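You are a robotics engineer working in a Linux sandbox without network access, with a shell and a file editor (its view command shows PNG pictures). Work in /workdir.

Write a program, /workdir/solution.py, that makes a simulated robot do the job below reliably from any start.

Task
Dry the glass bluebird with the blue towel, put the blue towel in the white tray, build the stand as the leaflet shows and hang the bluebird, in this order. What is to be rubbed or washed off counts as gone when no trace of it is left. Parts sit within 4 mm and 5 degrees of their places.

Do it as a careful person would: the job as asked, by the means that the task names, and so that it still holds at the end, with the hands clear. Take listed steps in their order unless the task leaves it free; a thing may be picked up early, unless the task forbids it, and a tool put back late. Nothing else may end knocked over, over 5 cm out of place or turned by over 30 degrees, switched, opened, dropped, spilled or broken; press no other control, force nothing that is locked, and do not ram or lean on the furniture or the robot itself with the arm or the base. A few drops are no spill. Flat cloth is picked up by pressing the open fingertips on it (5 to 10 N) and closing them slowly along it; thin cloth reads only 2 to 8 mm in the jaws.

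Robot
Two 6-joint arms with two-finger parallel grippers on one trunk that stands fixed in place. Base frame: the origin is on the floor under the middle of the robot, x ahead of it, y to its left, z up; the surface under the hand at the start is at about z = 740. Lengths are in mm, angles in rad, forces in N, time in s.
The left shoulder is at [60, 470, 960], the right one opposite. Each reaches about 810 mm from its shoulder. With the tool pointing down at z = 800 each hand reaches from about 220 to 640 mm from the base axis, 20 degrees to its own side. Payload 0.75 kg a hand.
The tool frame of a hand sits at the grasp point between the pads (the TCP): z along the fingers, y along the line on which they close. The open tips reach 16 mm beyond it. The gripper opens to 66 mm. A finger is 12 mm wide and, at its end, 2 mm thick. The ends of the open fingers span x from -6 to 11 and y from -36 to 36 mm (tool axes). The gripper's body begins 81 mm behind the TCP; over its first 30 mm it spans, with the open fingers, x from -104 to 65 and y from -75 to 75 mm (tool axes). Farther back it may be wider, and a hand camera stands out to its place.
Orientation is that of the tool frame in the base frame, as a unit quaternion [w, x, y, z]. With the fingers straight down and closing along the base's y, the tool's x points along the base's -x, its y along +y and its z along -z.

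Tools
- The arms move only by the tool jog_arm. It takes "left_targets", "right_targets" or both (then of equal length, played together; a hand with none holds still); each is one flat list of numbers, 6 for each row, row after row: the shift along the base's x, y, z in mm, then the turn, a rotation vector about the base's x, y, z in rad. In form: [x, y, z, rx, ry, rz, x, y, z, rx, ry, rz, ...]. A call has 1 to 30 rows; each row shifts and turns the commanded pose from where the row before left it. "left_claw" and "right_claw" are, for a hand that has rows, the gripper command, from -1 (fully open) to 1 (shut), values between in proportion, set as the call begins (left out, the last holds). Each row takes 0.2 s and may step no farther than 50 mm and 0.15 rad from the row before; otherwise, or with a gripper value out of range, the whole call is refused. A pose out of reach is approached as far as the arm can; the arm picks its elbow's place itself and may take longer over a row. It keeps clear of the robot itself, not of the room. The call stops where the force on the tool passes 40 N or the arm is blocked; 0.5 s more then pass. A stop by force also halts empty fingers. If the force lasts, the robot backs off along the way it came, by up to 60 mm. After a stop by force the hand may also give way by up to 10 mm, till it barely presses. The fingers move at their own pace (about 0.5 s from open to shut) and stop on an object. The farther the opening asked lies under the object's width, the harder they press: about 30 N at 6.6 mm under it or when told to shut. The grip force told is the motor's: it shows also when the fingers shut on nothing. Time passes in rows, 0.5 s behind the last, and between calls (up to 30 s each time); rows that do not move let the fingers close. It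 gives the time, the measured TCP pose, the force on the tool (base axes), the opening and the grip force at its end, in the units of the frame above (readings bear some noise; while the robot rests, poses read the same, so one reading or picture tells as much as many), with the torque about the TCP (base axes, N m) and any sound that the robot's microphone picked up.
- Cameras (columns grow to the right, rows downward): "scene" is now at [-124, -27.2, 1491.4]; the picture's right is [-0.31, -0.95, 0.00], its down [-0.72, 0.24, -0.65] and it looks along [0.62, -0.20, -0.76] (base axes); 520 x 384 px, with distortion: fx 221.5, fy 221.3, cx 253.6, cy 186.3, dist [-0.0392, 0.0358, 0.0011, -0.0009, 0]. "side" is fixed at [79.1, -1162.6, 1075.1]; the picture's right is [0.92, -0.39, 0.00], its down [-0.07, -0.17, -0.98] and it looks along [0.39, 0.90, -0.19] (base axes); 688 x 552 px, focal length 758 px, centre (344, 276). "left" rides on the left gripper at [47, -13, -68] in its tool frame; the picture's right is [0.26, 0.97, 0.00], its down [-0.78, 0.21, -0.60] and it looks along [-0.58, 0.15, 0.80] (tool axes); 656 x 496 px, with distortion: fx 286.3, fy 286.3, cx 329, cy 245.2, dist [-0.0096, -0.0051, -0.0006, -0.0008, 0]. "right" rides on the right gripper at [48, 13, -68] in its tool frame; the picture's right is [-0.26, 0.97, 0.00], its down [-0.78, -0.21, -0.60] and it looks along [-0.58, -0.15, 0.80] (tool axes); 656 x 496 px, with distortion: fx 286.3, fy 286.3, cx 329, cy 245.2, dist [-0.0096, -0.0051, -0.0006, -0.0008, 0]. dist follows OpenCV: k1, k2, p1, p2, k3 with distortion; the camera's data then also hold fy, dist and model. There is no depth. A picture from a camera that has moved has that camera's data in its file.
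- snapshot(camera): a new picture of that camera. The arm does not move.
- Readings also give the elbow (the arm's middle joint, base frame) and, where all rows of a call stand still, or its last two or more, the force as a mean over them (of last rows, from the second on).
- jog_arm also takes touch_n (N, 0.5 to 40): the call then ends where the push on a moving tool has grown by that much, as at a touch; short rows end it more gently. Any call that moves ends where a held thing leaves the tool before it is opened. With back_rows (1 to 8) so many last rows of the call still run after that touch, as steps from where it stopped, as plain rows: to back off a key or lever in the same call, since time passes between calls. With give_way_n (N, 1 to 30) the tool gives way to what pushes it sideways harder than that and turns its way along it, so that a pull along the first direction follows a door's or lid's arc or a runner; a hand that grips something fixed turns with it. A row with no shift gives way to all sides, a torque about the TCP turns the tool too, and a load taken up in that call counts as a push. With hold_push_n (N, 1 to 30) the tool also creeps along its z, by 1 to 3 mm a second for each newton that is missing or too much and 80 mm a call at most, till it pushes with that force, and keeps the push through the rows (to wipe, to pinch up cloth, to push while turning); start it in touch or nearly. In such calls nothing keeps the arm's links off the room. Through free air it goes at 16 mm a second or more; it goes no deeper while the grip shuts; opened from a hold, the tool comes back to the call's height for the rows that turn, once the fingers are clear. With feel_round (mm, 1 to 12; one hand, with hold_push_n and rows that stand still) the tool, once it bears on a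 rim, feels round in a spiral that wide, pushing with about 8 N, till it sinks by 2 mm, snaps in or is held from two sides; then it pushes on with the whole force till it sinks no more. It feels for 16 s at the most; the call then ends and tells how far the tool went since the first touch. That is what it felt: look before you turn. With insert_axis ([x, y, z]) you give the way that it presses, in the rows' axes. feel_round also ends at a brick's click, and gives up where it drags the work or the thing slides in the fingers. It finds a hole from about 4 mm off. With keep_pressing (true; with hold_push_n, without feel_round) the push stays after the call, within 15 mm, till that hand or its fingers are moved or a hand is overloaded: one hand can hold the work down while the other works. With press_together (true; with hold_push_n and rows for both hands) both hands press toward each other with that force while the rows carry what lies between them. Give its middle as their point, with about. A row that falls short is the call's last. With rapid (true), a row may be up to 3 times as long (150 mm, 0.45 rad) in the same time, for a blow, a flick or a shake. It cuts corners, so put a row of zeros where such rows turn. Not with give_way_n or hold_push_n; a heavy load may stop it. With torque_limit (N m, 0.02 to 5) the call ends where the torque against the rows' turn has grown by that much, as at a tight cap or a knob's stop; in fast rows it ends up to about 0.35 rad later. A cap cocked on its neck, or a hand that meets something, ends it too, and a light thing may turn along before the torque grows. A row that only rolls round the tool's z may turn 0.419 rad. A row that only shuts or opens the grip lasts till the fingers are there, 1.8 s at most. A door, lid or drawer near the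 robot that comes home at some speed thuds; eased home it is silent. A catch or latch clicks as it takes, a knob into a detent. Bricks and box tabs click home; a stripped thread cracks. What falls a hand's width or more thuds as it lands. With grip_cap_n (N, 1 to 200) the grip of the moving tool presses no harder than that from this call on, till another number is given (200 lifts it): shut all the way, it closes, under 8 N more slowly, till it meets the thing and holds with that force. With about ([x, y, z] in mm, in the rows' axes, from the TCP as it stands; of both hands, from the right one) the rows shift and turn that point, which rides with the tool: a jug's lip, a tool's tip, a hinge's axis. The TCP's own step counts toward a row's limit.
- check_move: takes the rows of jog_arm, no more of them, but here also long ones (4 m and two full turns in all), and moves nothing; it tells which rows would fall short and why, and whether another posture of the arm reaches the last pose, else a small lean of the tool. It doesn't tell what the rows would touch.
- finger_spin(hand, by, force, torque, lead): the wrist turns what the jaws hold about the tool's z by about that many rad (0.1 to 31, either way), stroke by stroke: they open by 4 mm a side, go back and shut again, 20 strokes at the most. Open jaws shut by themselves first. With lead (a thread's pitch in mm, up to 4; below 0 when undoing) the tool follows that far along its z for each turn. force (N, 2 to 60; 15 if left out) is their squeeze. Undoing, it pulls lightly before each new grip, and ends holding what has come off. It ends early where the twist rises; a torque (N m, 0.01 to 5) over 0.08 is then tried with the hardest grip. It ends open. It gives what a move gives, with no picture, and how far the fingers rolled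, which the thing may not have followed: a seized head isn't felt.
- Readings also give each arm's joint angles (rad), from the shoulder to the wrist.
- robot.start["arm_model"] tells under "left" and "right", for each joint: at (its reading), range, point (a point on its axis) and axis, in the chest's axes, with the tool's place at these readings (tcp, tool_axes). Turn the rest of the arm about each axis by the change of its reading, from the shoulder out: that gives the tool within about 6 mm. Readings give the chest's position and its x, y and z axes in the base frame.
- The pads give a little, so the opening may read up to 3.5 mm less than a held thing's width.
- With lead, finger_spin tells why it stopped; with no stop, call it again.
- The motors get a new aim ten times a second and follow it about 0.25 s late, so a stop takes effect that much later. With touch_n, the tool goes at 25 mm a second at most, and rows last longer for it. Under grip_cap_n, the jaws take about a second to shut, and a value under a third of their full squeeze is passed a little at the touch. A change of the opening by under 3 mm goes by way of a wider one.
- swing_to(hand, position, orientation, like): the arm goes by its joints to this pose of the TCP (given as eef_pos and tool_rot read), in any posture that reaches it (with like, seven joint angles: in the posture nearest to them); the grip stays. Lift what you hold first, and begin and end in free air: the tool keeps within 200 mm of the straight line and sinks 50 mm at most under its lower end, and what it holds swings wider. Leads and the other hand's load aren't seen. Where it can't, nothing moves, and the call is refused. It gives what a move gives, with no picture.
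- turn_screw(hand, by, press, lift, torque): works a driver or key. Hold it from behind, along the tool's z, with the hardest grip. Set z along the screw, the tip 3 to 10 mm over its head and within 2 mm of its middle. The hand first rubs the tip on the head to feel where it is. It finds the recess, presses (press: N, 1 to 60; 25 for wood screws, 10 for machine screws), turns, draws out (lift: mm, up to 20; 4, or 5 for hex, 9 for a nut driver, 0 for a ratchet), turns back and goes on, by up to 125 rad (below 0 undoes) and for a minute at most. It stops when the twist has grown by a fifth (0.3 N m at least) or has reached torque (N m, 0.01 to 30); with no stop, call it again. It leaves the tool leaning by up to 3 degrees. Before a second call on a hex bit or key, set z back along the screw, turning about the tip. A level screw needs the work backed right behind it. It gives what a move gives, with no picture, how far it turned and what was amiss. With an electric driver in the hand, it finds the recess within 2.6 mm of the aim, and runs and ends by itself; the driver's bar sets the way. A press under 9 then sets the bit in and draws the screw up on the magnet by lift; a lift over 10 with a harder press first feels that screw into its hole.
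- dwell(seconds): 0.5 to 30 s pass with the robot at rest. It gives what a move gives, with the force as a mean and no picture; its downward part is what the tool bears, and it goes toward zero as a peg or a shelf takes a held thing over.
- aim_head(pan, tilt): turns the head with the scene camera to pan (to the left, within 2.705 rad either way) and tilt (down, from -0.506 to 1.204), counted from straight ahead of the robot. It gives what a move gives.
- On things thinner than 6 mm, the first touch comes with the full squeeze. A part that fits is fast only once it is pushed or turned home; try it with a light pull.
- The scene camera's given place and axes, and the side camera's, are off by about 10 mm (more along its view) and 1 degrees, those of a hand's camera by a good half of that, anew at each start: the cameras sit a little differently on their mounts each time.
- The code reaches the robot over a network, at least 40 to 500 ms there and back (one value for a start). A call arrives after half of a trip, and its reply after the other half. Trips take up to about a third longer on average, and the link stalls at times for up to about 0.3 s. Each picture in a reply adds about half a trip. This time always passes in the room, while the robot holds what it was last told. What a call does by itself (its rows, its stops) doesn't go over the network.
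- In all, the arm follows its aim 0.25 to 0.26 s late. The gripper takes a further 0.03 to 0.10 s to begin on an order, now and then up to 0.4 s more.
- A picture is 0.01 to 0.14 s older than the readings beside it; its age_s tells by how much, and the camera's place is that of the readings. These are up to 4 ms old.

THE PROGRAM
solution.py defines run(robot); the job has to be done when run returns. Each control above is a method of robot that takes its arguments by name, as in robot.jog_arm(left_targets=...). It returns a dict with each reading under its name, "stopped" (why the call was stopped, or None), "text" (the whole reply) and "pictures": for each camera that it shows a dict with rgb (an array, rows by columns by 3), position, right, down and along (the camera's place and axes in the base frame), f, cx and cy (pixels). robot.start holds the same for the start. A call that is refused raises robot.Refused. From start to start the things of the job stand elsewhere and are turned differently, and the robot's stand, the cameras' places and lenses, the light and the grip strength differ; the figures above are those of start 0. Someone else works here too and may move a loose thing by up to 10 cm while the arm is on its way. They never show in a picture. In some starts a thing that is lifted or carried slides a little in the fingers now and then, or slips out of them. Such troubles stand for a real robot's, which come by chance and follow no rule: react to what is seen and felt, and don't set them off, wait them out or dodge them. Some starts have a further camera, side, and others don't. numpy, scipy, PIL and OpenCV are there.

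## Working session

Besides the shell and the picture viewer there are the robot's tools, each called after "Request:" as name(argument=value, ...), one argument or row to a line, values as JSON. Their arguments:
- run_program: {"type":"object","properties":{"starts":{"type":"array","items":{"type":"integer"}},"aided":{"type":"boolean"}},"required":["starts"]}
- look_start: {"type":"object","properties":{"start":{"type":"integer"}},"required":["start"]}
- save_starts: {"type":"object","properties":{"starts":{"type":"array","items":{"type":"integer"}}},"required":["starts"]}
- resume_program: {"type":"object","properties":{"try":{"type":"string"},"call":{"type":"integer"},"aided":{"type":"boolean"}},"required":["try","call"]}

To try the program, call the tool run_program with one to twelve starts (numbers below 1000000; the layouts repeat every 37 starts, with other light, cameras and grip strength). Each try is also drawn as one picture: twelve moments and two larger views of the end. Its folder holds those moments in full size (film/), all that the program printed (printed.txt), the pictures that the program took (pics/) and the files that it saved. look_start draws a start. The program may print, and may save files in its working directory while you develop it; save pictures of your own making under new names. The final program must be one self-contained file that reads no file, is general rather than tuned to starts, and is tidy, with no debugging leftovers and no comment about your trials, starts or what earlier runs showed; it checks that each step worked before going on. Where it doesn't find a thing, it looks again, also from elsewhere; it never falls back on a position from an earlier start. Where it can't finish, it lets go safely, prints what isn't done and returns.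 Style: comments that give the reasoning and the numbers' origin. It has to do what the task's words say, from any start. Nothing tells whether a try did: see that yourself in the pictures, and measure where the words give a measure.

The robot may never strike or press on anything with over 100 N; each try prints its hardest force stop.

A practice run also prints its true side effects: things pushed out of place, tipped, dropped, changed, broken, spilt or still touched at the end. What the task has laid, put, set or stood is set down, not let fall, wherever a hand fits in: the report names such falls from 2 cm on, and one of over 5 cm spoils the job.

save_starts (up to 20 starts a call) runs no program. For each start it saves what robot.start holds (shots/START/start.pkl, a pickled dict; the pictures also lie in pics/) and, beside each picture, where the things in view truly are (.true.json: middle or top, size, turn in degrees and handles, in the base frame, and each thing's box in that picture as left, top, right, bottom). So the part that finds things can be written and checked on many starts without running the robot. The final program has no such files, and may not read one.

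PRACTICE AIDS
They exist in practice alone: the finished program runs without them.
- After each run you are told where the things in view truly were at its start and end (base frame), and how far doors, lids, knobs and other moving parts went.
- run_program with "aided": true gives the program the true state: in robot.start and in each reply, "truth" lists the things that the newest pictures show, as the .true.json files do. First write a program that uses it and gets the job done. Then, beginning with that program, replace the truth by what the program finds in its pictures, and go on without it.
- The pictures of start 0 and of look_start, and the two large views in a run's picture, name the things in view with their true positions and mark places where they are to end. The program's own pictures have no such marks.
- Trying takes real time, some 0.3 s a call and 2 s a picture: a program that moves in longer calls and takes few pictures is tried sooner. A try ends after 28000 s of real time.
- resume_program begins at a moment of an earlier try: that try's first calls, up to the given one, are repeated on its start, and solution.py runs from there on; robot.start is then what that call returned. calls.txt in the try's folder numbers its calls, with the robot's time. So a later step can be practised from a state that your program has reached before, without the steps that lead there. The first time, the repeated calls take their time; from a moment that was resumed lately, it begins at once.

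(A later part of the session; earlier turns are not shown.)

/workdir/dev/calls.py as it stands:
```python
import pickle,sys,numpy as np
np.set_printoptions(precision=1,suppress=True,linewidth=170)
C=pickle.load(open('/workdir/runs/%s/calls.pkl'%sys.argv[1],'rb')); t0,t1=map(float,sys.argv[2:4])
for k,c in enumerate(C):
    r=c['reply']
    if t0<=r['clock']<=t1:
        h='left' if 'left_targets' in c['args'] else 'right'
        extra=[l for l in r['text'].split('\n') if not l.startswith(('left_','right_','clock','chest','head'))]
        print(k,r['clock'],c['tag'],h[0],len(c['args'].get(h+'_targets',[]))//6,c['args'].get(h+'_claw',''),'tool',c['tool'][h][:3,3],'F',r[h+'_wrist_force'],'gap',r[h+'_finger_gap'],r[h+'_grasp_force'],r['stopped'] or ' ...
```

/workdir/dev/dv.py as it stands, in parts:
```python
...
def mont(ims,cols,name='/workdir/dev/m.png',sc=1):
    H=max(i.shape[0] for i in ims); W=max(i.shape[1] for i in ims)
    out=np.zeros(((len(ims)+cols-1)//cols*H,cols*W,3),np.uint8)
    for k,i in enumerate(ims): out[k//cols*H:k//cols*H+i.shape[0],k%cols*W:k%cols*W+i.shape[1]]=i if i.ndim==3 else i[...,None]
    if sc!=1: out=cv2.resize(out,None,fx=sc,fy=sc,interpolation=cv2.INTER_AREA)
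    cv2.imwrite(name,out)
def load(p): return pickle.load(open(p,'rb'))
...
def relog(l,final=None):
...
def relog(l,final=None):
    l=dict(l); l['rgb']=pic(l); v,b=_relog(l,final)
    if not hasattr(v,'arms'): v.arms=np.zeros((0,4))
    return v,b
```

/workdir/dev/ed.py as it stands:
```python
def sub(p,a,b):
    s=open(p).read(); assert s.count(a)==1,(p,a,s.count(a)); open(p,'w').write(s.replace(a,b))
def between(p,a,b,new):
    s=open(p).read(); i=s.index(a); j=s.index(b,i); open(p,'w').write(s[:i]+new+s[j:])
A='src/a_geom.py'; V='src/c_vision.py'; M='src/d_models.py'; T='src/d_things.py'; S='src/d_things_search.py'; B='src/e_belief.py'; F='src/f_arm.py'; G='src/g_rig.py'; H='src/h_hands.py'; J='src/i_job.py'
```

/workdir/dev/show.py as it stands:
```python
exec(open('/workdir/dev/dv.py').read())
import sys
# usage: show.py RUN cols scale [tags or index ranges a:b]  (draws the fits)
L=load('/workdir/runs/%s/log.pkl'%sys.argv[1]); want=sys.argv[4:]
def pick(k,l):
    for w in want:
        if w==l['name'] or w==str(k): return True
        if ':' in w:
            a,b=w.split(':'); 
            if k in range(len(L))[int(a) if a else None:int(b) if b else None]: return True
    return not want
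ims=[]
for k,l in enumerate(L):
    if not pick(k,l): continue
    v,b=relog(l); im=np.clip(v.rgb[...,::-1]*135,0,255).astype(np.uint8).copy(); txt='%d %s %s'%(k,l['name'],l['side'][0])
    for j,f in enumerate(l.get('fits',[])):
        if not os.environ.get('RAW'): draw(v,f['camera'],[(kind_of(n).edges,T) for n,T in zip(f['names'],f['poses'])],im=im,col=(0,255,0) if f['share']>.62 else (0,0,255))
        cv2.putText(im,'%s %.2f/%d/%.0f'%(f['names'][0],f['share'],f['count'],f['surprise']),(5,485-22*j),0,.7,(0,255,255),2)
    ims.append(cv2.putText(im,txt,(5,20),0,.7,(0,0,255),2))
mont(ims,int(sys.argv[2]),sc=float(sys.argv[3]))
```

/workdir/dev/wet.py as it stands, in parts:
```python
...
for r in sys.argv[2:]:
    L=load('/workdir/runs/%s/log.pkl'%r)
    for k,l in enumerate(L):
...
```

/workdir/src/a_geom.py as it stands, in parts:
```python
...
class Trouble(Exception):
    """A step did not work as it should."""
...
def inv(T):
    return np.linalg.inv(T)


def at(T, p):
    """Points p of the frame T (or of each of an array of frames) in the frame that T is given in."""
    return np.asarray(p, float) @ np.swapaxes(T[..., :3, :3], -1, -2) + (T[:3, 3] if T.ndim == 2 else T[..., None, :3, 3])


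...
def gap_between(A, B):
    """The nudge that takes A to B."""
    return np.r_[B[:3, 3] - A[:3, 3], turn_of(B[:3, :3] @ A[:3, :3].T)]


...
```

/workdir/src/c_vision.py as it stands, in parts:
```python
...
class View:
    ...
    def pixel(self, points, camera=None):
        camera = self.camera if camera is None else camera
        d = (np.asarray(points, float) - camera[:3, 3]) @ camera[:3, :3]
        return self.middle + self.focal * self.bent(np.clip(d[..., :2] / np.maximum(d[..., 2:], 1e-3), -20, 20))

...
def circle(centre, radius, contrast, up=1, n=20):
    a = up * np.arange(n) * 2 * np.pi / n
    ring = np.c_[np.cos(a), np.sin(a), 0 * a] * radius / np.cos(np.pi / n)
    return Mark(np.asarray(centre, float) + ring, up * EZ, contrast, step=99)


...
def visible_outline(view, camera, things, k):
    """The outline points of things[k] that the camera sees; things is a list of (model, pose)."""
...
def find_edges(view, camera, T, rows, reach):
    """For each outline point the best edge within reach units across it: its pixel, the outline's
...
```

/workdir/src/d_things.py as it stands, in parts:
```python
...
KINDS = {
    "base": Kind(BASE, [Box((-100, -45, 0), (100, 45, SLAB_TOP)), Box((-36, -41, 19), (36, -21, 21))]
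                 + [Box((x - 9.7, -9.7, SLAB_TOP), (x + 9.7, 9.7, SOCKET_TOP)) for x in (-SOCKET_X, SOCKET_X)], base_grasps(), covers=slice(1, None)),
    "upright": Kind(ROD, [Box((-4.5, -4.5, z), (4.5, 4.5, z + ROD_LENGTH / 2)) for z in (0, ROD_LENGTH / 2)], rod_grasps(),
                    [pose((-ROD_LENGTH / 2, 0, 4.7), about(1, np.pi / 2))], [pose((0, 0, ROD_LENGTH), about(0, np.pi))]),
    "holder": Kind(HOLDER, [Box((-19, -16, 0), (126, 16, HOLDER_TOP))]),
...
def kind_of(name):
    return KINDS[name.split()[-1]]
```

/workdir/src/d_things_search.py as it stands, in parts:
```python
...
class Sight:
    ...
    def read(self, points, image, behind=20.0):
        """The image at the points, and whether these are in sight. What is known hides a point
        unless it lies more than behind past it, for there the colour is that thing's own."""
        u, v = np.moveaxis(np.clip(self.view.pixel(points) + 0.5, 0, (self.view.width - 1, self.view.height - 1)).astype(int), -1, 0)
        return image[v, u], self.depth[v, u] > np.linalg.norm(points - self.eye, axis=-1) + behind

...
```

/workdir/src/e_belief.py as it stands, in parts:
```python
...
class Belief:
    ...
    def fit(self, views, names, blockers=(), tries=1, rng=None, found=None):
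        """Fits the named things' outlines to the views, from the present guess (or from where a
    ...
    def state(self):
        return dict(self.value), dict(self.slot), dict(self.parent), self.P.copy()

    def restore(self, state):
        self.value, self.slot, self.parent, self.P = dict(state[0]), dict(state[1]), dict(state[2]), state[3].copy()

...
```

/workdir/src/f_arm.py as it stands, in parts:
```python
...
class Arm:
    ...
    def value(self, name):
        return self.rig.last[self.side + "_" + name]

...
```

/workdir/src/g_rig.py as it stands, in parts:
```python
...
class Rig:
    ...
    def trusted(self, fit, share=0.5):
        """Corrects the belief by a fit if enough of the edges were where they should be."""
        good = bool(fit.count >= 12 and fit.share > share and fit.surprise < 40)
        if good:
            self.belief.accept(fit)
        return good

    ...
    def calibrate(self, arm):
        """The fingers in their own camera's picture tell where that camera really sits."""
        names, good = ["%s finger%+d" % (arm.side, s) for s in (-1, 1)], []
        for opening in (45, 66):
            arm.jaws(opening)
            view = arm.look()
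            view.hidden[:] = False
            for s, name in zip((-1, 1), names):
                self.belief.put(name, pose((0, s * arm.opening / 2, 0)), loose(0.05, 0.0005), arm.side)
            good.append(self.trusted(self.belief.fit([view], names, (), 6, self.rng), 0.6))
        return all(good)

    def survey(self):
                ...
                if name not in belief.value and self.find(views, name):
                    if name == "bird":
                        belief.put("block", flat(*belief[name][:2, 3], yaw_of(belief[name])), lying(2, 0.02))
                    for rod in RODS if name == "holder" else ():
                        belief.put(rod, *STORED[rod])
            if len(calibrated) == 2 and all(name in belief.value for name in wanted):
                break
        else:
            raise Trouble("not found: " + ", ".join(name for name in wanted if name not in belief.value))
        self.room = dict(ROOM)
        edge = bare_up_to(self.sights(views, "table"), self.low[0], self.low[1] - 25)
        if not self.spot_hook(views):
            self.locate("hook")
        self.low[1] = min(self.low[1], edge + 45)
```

```bash
cd /workdir && head -24 runs/017_start97/trace.txt; python3 dev/show.py 017_start97 3 0.7 1 2 5 6 9 10; cat dev/o2.txt | cut -c1-170 | paste -s -d' ' | sed 's/== /\n/g'
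```

```text
    0   0 survey
    9   2   fit left finger-1 0.96/118/2 d0.0/0.0
   10   3   fit left finger-1 0.86/118/0 d0.0/0.0
   10   4   fit base 0.97/174/2 d19.9/1.3
   19   5   NOFIT base 1.00/86/3 d10.7/2.3
   19   5   NOFIT base 0.99/88/5 d53.1/3.5
   19   5   fit base 1.00/86/3 d10.7/2.3
   24   6   fit base 1.00/134/1 d2.3/0.2
   34   8   fit right finger-1 0.61/117/5 d0.0/0.0
   37   9   NOFIT right finger-1 0.14/118/0 d0.0/0.0
   37   9   fit base 0.99/105/0 d2.6/0.2
   42  11   NOFIT right finger-1 0.53/117/0 d0.0/0.0
   44  12   NOFIT right finger-1 0.08/118/0 d0.0/0.0
   44  12   fit base 0.88/59/4 d0.5/0.1
   50  14   NOFIT right finger-1 0.55/118/0 d0.0/0.0
   52  15   NOFIT right finger-1 0.13/118/0 d0.0/0.0
   52  15   NOFIT base 1.00/5/0 d0.3/0.1
   57  17   NOFIT right finger-1 0.59/118/0 d0.0/0.0
   59  18   NOFIT right finger-1 0.11/118/0 d0.0/0.0
   59  18   fit leaflet 0.84/184/6 d8.6/1.3
   59  18   fit holder 0.89/321/25 d5.0/0.8
   59  18   fit bird 0.86/628/2 d1.0/1.1
   59  18   fit tray 0.91/390/9 d6.2/0.7
   59  18   fit bar 0.81/520/12 d2.7/1.1

layout 20    clock 515 cpu 25 takes Ltowel Rtowel Lbase Rfirst Rsecond Rhook Rbar Rhook Lbird stand (398,-67;174) 
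layout 22    clock 494 cpu 26 takes Ltowel Rtowel Lbase Rfirst Rsecond Rbar Rhook Lbird stand (374,-73;180) 
layout 24    clock 547 cpu 29 takes Ltowel Rtowel Rbase Rfirst Rsecond Rhook Rbar Rhook Lbird stand (383,-56;-162) 
layout 26    clock 544 cpu 28 takes Ltowel Rtowel Lbase Rfirst Rsecond Rhook Rbar Rhook Lbird stand (407,-35;169) 
layout 28    clock 478 cpu 38 takes Ltowel Rtowel Rfirst Rsecond Rbar Rhook Lbird stand (551,5;-97) 
layout 30    clock 516 cpu 41 takes Ltowel Rtowel Rbase Rfirst Rsecond Rhook Rbar Rhook Lbird stand (369,-94;143) 
layout 32    clock 551 cpu 32 takes Ltowel Rtowel Rbase Lbase Rfirst Rsecond Rbar Rhook Lbird stand (403,-30;168) 
layout 34    clock 497 cpu 69 takes Ltowel Rtowel Rbase Rfirst Rsecond Rbar Rhook Lbird stand (404,-141;179) 
layout 36    clock 510 cpu 38 takes Ltowel Rtowel Rbase Rfirst Rsecond Rbar Rhook Lbird stand (416,-177;-178)
```

View /workdir/dev/m.png

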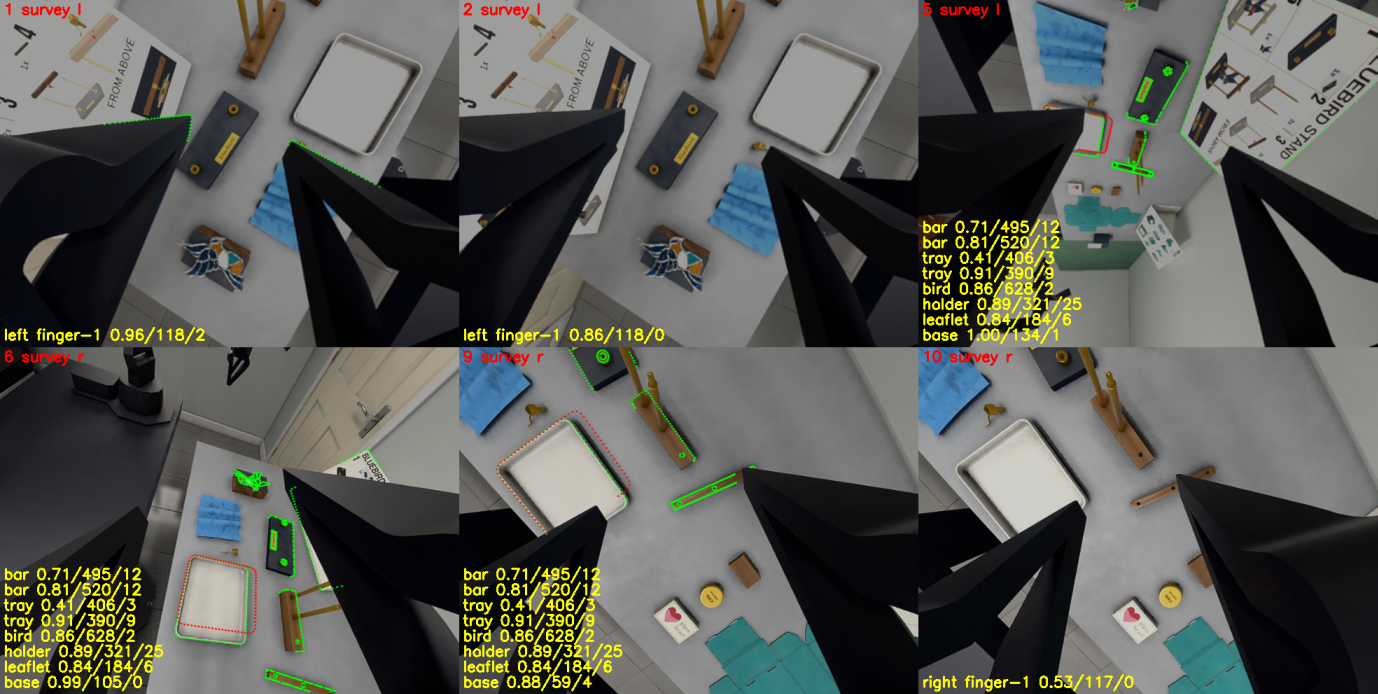

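```bash
cd /workdir && grep -h "finger" runs/01[67]_*/trace.txt | grep -v NOFIT | awk '{print $6}' | cut -d/ -f1 | sort | paste -s -d' '; python3 - <<'E'
exec(open('dev/ed.py').read())
sub(G,'''        names, good = ["%s finger%+d" % (arm.side, s) for s in (-1, 1)], []
''','''        names, before, good = ["%s finger%+d" % (arm.side, s) for s in (-1, 1)], self.belief.state(), True
''')
sub(G,'''            good.append(self.trusted(self.belief.fit([view], names, (), 6, self.rng), 0.6))
        return all(good)''','''            good = good and self.trusted(self.belief.fit([view], names, (), 16, self.rng), 0.75)
        if not good:        # a dark background hides the dark fingers; a later view will serve
            self.belief.restore(before)
        return good''')
sub(G,'''            raise Trouble("not found: " + ", ".join(name for name in wanted if name not in belief.value))''','''            raise Trouble("not found: " + (", ".join(name for name in wanted if name not in belief.value) or "the fingers in their cameras"))''')
E
grep -n "mount bar" runs/017_start82/trace.txt; awk '/mount bar/{f=1} f' runs/017_start82/trace.txt | cut -c1-150 | head -90
```

```text
0.61 0.61 0.84 0.86 0.86 0.87 0.88 0.91 0.92 0.92 0.93 0.93 0.94 0.95 0.95 0.95 0.95 0.96 0.96 0.96 0.96 0.97 0.97 0.97 0.97 0.97 0.97 0.97 0.97 0.97 0.97 0.97 0.97 0.97 0.97 0.97 0.98 0.99 0.99 0.99 0.99 0.99 0.99 0.99 0.99 1.00 1.00 1.00 left_eef_pos:
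181:  446  56 mount bar
189:  459  58 mount bar
197:  470  60 mount bar
262:  572  78 mount bar
303:  637  87 mount bar
  446  56 mount bar
  446  56   locate bar
  452  57     fit bar 1.00/133/1 d0.2/0.0
  452  57   choose bar <4.97,R,5173> at [-7.7  3.9  9.2] way [ 0.4 -0.2 -0.9] close [-0.4 -0.9  0.1] slant 0.42
  452  57   take R bar 5173
  457  58     NOFIT bar 0.55/82/4 d0.4/0.0
  457  58     TROUBLE the bar is not where it was
  457  58 recover
  459  58 mount bar
  459  58   locate bar
  463  59     fit bar 0.99/127/3 d0.2/0.0
  463  59   choose bar <4.97,R,5173> at [-7.7  3.9  9.2] way [ 0.4 -0.2 -0.9] close [-0.4 -0.9  0.1] slant 0.42
  463  59   take R bar 5173
  468  60     NOFIT bar 0.53/79/4 d0.2/0.0
  468  60     TROUBLE the bar is not where it was
  468  60 recover
  470  60 mount bar
  470  60   locate bar
  473  61     fit bar 0.98/132/2 d0.1/0.0
  473  61   choose bar <4.97,R,5173> at [-7.7  3.9  9.2] way [ 0.4 -0.2 -0.9] close [-0.4 -0.9  0.1] slant 0.42
  473  61   take R bar 5173
  477  62     fit bar 0.94/79/4 d0.2/0.0
  480  63     fit bar 0.97/71/1 d0.1/0.0
  482  64     NOFIT bar 0.15/85/0 d0.0/0.0
  488  64     line miss [-3.2 -1.  -5.9] F [15.  1. -8.] gap 15.4
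  491  64     line miss [-3.6 -0.4 -4.9] F [ 3. -0. -8.] gap 15.4
  491  64     check_hold R
  491  65       fit bar 0.71/94/1 d4.8/3.2
  491  65   best_goal R G4:0.0 -> (410,-61,938;-7) 0s
  491  65   insert R . 19.50 . 140
  503  65     check_hold R
  503  66       fit bar 0.69/94/1 d0.9/0.4
  506  66     line miss [-0.3  0.3  1.4] F [ 7. 15.  2.] gap 15.4
  506  66     line_up R . 140
  510  67       fit first upright 0.96/54/1 d0.0/0.0
  510  67       NOFIT bar 0.47/38/3 d1.3/0.5
  514  68       fit base 0.94/166/1 d0.1/0.0
  514  68       fit first upright 0.91/89/0 d0.1/0.0
  514  68       fit second upright 0.81/27/0 d0.0/0.1
  514  68       NOFIT bar 0.45/44/2 d1.1/0.6
  518  69       fit base 0.70/61/0 d0.0/0.0
  518  69       fit first upright 0.85/88/0 d0.0/0.0
  518  69       fit bar 0.51/41/3 d1.4/0.6
  522  70       fit base 1.00/98/0 d0.0/0.0
  522  70       fit first upright 0.63/76/1 d0.0/0.1
  522  70       fit second upright 0.87/45/0 d0.0/0.2
  522  70       fit bar 0.67/57/1 d0.1/0.2
  526  71       NOFIT base 0.38/45/0 d0.0/0.0
  526  71       fit first upright 0.79/28/1 d0.0/0.0
  526  71       NOFIT second upright 0.46/26/0 d0.0/0.0
  526  71       fit bar 0.58/76/1 d0.2/0.3
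  531  72       fit base 0.97/102/0 d0.0/0.0
  531  72       fit first upright 0.93/28/1 d0.0/0.0
  531  72       fit second upright 0.68/84/0 d0.0/0.1
  531  72       fit bar 0.75/92/1 d0.0/0.2
  534  73       fit base 1.00/89/0 d0.0/0.0
  534  73       fit first upright 0.91/32/0 d0.0/0.0
  534  73       fit second upright 0.68/84/0 d0.0/0.0
  534  73       fit bar 0.71/110/0 d0.0/0.1
  537  74       fit base 0.99/147/1 d0.0/0.0
  537  74       fit first upright 0.90/68/0 d0.0/0.0
  537  74       fit second upright 0.89/89/0 d0.0/0.0
  537  74       fit bar 0.67/107/0 d0.0/0.0
  544  75       NOFIT base 1.00/7/0 d0.0/0.0
  544  75       fit second upright 0.97/59/0 d0.0/0.0
  544  75       fit bar 0.58/55/1 d0.1/0.2
  546  76       fit base 0.98/45/0 d0.0/0.0
  546  76       fit second upright 0.86/74/0 d0.0/0.0
  546  76       fit bar 0.51/43/0 d0.0/0.1
  549  76     line miss [-0.1 -0.6  0.8] F [5. 8. 2.] gap 15.4
  549  77     fit base 0.98/45/0 d0.0/0.0
  549  77     fit second upright 0.86/73/0 d0.0/0.0
  549  77     fit bar 0.52/52/0 d0.0/0.0
  550  77     line miss [-0.3  0.1  0.9] F [4. 7. 3.] gap 15.4
  550  78     fit base 0.98/45/0 d0.0/0.0
  550  78     fit second upright 0.87/70/0 d0.0/0.0
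  550  78     fit bar 0.54/52/0 d0.0/0.1
  553  78     line miss [2.5 1.8 8.1] F [ 4.  9. 13.] gap 15.4
  570  78     TROUBLE the bar did not find its hole
  570  78 recover
  572  78   line miss [ -3.7  -0.3 -20.2] F [ -8. -14.  -3.] gap 15.4
  572  78 mount bar
  572  78   locate base
  577  79     fit base 0.93/183/0 d0.0/0.0
  577  79   best_goal R G4:0.0 -> (410,-61,938;-7) 0s
  577  79   insert R . 19.50 . 140
  579  79     check_hold R
  579  80       fit bar 0.73/91/4 d6.9/2.9
  582  80     line miss [-0.4  1.4 -0.7] F [10. 17.  1.] gap 15.4
  582  80     line_up R . 140
```

```bash
cd /workdir && python3 dev/show.py 017_start82 3 0.8 57 61 63 64 65 71 73 74 77; grep -h "finger" runs/01[67]_*/trace.txt | grep -c "fit right finger-1 0.61"
```

```text
2
```

View /workdir/dev/m.png

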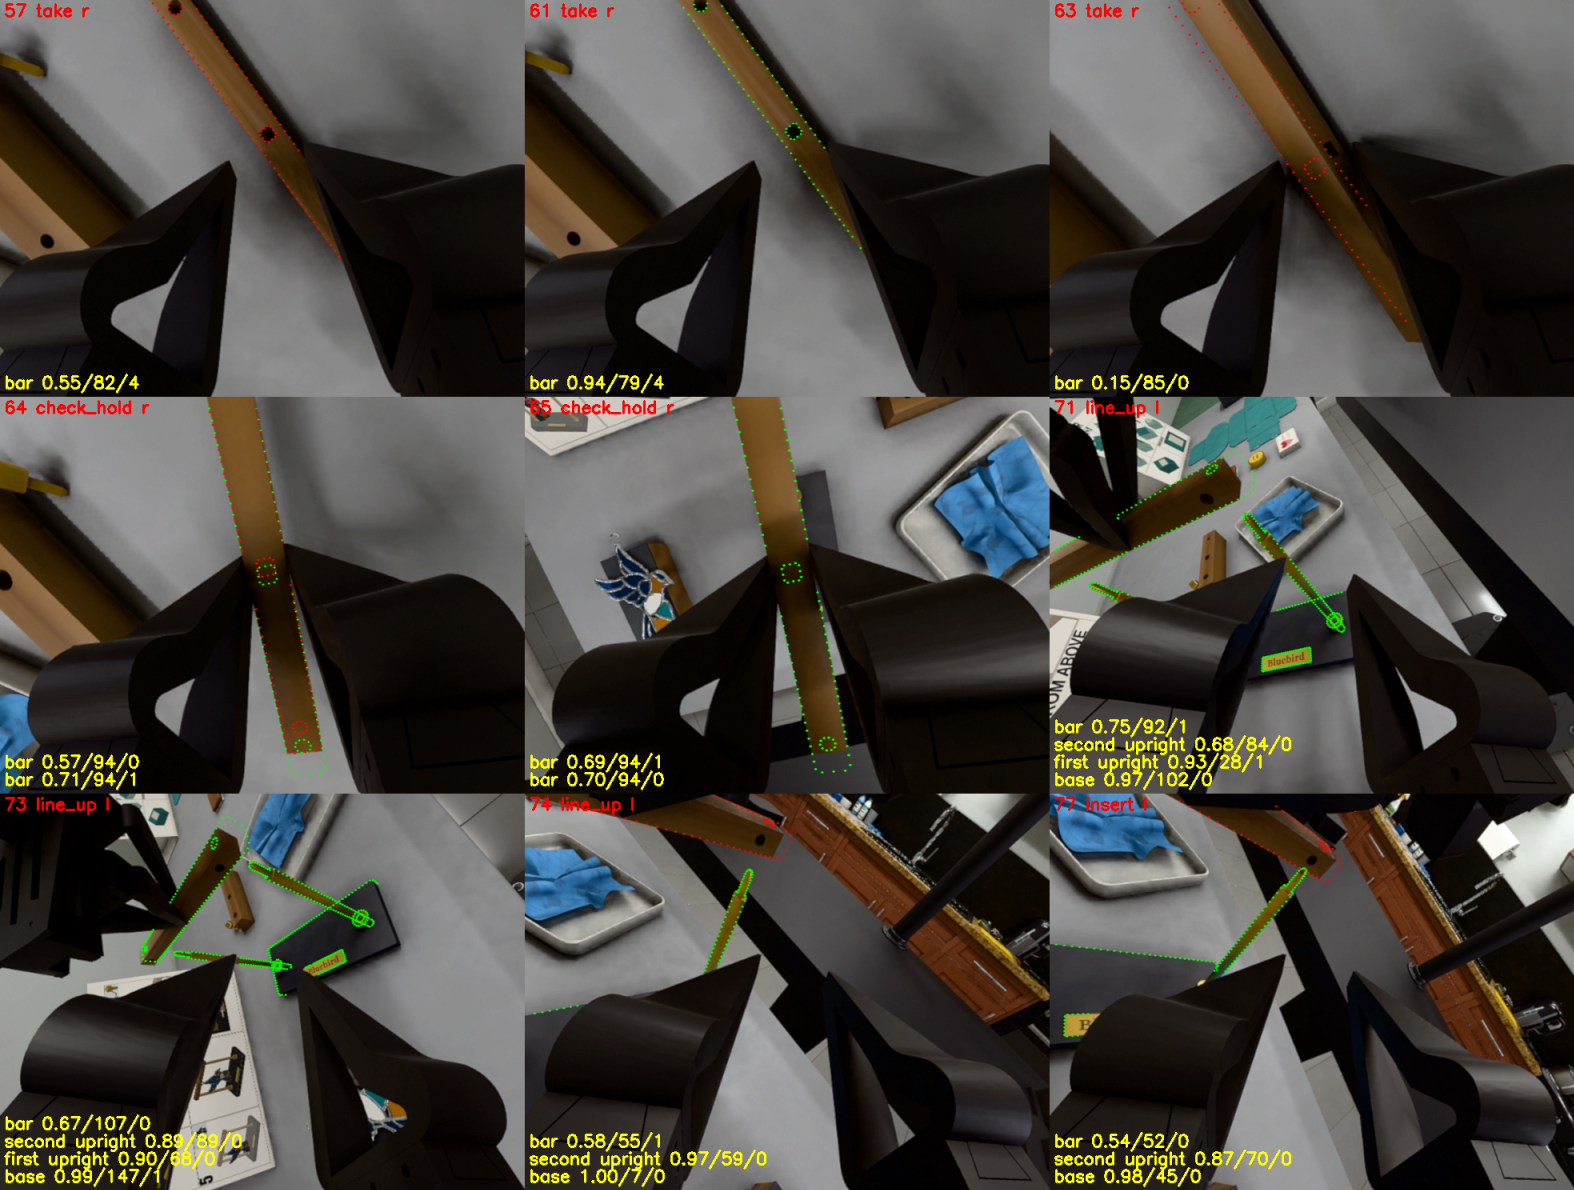

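```bash
cd /workdir && python3 dev/calls.py 017_start82 476 492 | cut -c1-200; python3 dev/show.py 017_start82 2 1 62 63; python3 - <<'E'
exec(open('/workdir/dev/dv.py').read())
L=load('/workdir/runs/017_start82/log.pkl'); G=KINDS['bar'].grasps; k=5173
print(G.poses[k],G.holds[G.hold[k]])
for i in (61,62,63):
    v,b=relog(L[i]); f=L[i]['fits'][-1]; T=f['camera']@inv(b.value['right camera'])
    rel=inv(f['poses'][0])@T; print(i,'tool in bar',rel[:3,3],'vs plan (tool axes)',gap_between(np.eye(4),inv(G.poses[k])@rel),L[i]['opening'])
    for s in(-1,1): print('   tips',at(rel,[(x,s*L[i]['opening']/2,16) for x in(-1.15,8.75)]).ravel())
E
```

```text
157 477.3 take r 8  tool [ 649.  -388.2  789.7] F [6.0, -0.2, 2.7] gap 31.8 0.1  right joints allow a turn about the tool's z of: [1.222, -4.887]
158 479.9 take r 6  tool [ 654.5 -381.5  770. ] F [-16.0, -0.3, 3.7] gap 31.8 0.1  right joints allow a turn about the tool's z of: [1.222, -4.887]
159 482.2 take r 5  tool [ 662.4 -379.3  760.8] F [-14.5, -1.0, 4.6] gap 32.1 0.1  right joints allow a turn about the tool's z of: [1.222, -4.887]
160 484.1 take r 3  tool [ 660.3 -375.3  757.2] F [-7.3, 0.7, 3.5] gap 32.0 0.1  right joints allow a turn about the tool's z of: [1.222, -4.887]
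161 485.4 take r 3  tool [ 659.5 -375.1  757.3] F [20.0, 0.8, -6.1] gap 32.0 0.2  right joints allow a turn about the tool's z of: [1.222, -4.887]
162 486.6 take r 1 1.0 tool [ 657.9 -375.6  757.2] F [14.4, 0.7, -0.3] gap 15.4 33.0  right joints allow a turn about the tool's z of: [1.222, -4.887]
163 488.4 take r 5  tool [ 654.7 -376.6  761.3] F [14.8, 0.7, -8.3] gap 15.4 32.6  right joints allow a turn about the tool's z of: [1.222, -4.887]
164 490.6 take r 7  tool [ 654.3 -376.   797.3] F [3.0, -0.4, -7.5] gap 15.4 32.9  right joints allow a turn about the tool's z of: [1.047, -4.887]
[[ 0.83 -0.4   0.4  -7.7 ]
 [-0.33 -0.92 -0.22  3.89]
 [ 0.45  0.05 -0.89  9.21]
 [ 0.    0.    0.    1.  ]] [[ 0.91  0.    0.41 -8.13]
 [ 0.   -1.    0.    0.  ]
 [ 0.41  0.   -0.91  9.66]
 [ 0.    0.    0.    1.  ]]
61 tool in bar [-21.67  13.25  41.1 ] vs plan (tool axes) [ -0.24  -1.28 -36.03  -0.    -0.01   0.  ] 31.8
   tips [-10.01  24.59  25.43  -1.8   21.26  29.85]
   tips [-22.75  -4.5   27.18 -14.54  -7.83  31.6 ]
62 tool in bar [-14.2    8.74  21.56] vs plan (tool axes) [ -1.4   -1.18 -14.66  -0.    -0.01  -0.  ] 31.8
   tips [-2.61 20.09  5.85  5.62 16.81 10.28]
   tips [-15.2   -9.05   7.68  -6.98 -12.33  12.11]
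63 tool in bar [-7.76  3.31  9.98] vs plan (tool axes) [ 0.5   0.6  -0.58 -0.01 -0.    0.  ] 32.1
   tips [ 4.02 14.7  -5.72 12.21 11.39 -1.25]
   tips [ -8.86 -14.64  -3.85  -0.67 -17.96   0.62]
```

View /workdir/dev/m.png

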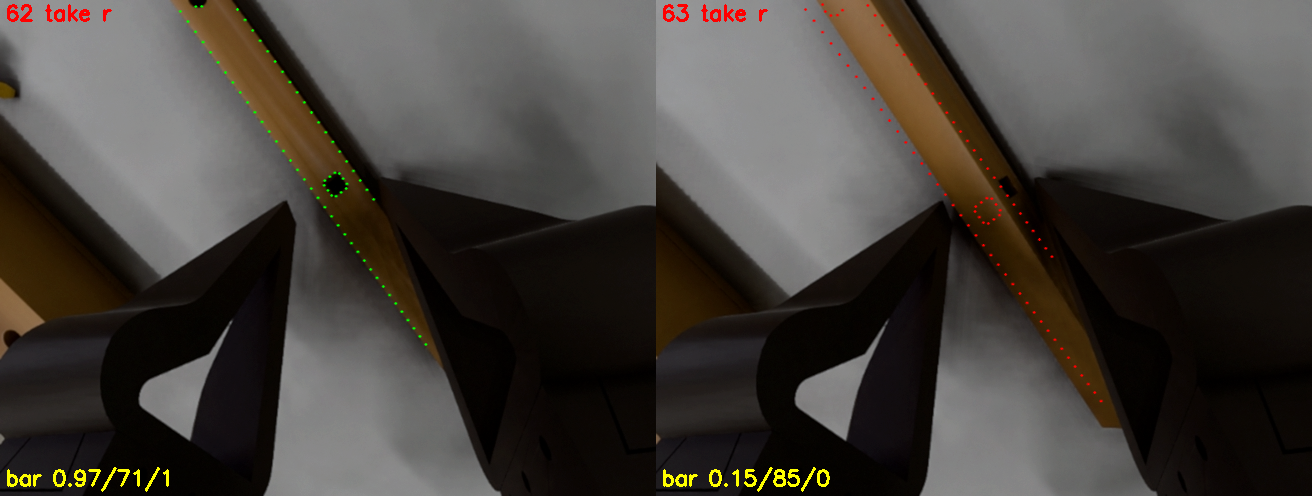

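```bash
cd /workdir && cat > dev/zoom.py <<'E'
# zoom.py RUN x0,y0,x1,y1 scale idx[:fit]...  outline (green good, red miss, blue weak) and found edges (yellow)
exec(open('/workdir/dev/dv.py').read())
L=load('/workdir/runs/%s/log.pkl'%sys.argv[1]); c=list(map(int,sys.argv[2].split(','))); sc=float(sys.argv[3]); ims=[]
for a in sys.argv[4:]:
    i,j=(list(map(int,a.split(':')))+[-1])[:2]; l=L[i]; v,b=relog(l); f=l['fits'][j]; T=f['poses'][0]; cam=f['camera']
    im=cv2.resize(np.clip(np.maximum(v.rgb[...,::-1],0)**.7*170,0,255).astype(np.uint8),None,fx=sc,fy=sc,interpolation=cv2.INTER_CUBIC)
    rows=visible_outline(v,cam,[(kind_of(f['names'][0]).edges,T)],0); e,n,s=find_edges(v,cam,T,rows,2); p=v.pixel(at(T,rows[:,:3]),cam); m=((e-p)*n).sum(1)
    for pp,ss,mm in zip(p,s,m): cv2.circle(im,tuple(np.int32(((pp+.5)*sc-.5)*16)),24,(255,100,0) if ss<.022 else (0,255,0) if abs(mm)<1 else (0,0,255),-1,cv2.LINE_AA,4)
    im=im[int(c[1]*sc):int(c[3]*sc),int(c[0]*sc):int(c[2]*sc)].copy(); ims.append(cv2.putText(im,'%s %s %.2f'%(a,f['names'][0],f['share']),(5,20),0,.6,(0,255,255),2))
mont(ims,min(len(ims),3))
E
python3 dev/zoom.py 017_start82 180,0,440,330 2 57 61; awk '/mount hook/{f=1} f' runs/017_start76/trace.txt | cut -c1-150 | head -40; grep -n "hook\|TROUBLE" runs/017_start76/trace.txt | head -20 | cut -c1-150
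```

```text
  509  72 mount hook
  509  72   locate hook
  516  73     NOFIT hook 0.00/79/0 d0.0/0.0
  516  73     spot_hook .
  530  75       fit hook 0.84/142/1 d1.8/1.2
  530  75   relay hook . -> <G17:5.5,.> 0s
  530  75   TROUBLE no hand can get a fitting hold of the hook
  530  75 recover
  530  75 mount hook
  530  75   locate hook
  536  76     fit hook 0.88/77/0 d0.1/0.3
  536  76   relay hook . -> <G17:5.5,.> 0s
  536  76   TROUBLE no hand can get a fitting hold of the hook
  536  76 recover
  536  76 mount hook
  536  76   locate hook
  539  77     fit hook 0.85/78/0 d0.3/0.1
  539  77   relay hook . -> <G17:5.5,.> 0s
  539  77   TROUBLE no hand can get a fitting hold of the hook
  539  77 recover
  539  77 mount hook
  539  77   locate hook
  545  78     fit hook 0.92/64/1 d0.2/0.1
  545  78   relay hook . -> <G17:5.5,.> 0s
  545  78   TROUBLE no hand can get a fitting hold of the hook
  545  78 recover
  545  78 mount hook
  545  78   locate hook
  548  79     fit hook 0.95/83/0 d0.1/0.2
  548  79   relay hook . -> <G17:5.5,.> 0s
  548  79   TROUBLE no hand can get a fitting hold of the hook
  548  79 recover
  548  79 withdraw
25:   46  13   spot_hook .
26:   71  15     fit hook 0.91/146/2 d2.1/3.8
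79:  239  26   relay hook . -> <G66:11.8,.> 1s
95:  278  30   relay hook . -> <G70:11.9,.> 1s
248:  509  72 mount hook
249:  509  72   locate hook
250:  516  73     NOFIT hook 0.00/79/0 d0.0/0.0
251:  516  73     spot_hook .
252:  530  75       fit hook 0.84/142/1 d1.8/1.2
253:  530  75   relay hook . -> <G17:5.5,.> 0s
254:  530  75   TROUBLE no hand can get a fitting hold of the hook
256:  530  75 mount hook
257:  530  75   locate hook
258:  536  76     fit hook 0.88/77/0 d0.1/0.3
259:  536  76   relay hook . -> <G17:5.5,.> 0s
260:  536  76   TROUBLE no hand can get a fitting hold of the hook
262:  536  76 mount hook
263:  536  76   locate hook
264:  539  77     fit hook 0.85/78/0 d0.3/0.1
265:  539  77   relay hook . -> <G17:5.5,.> 0s
```

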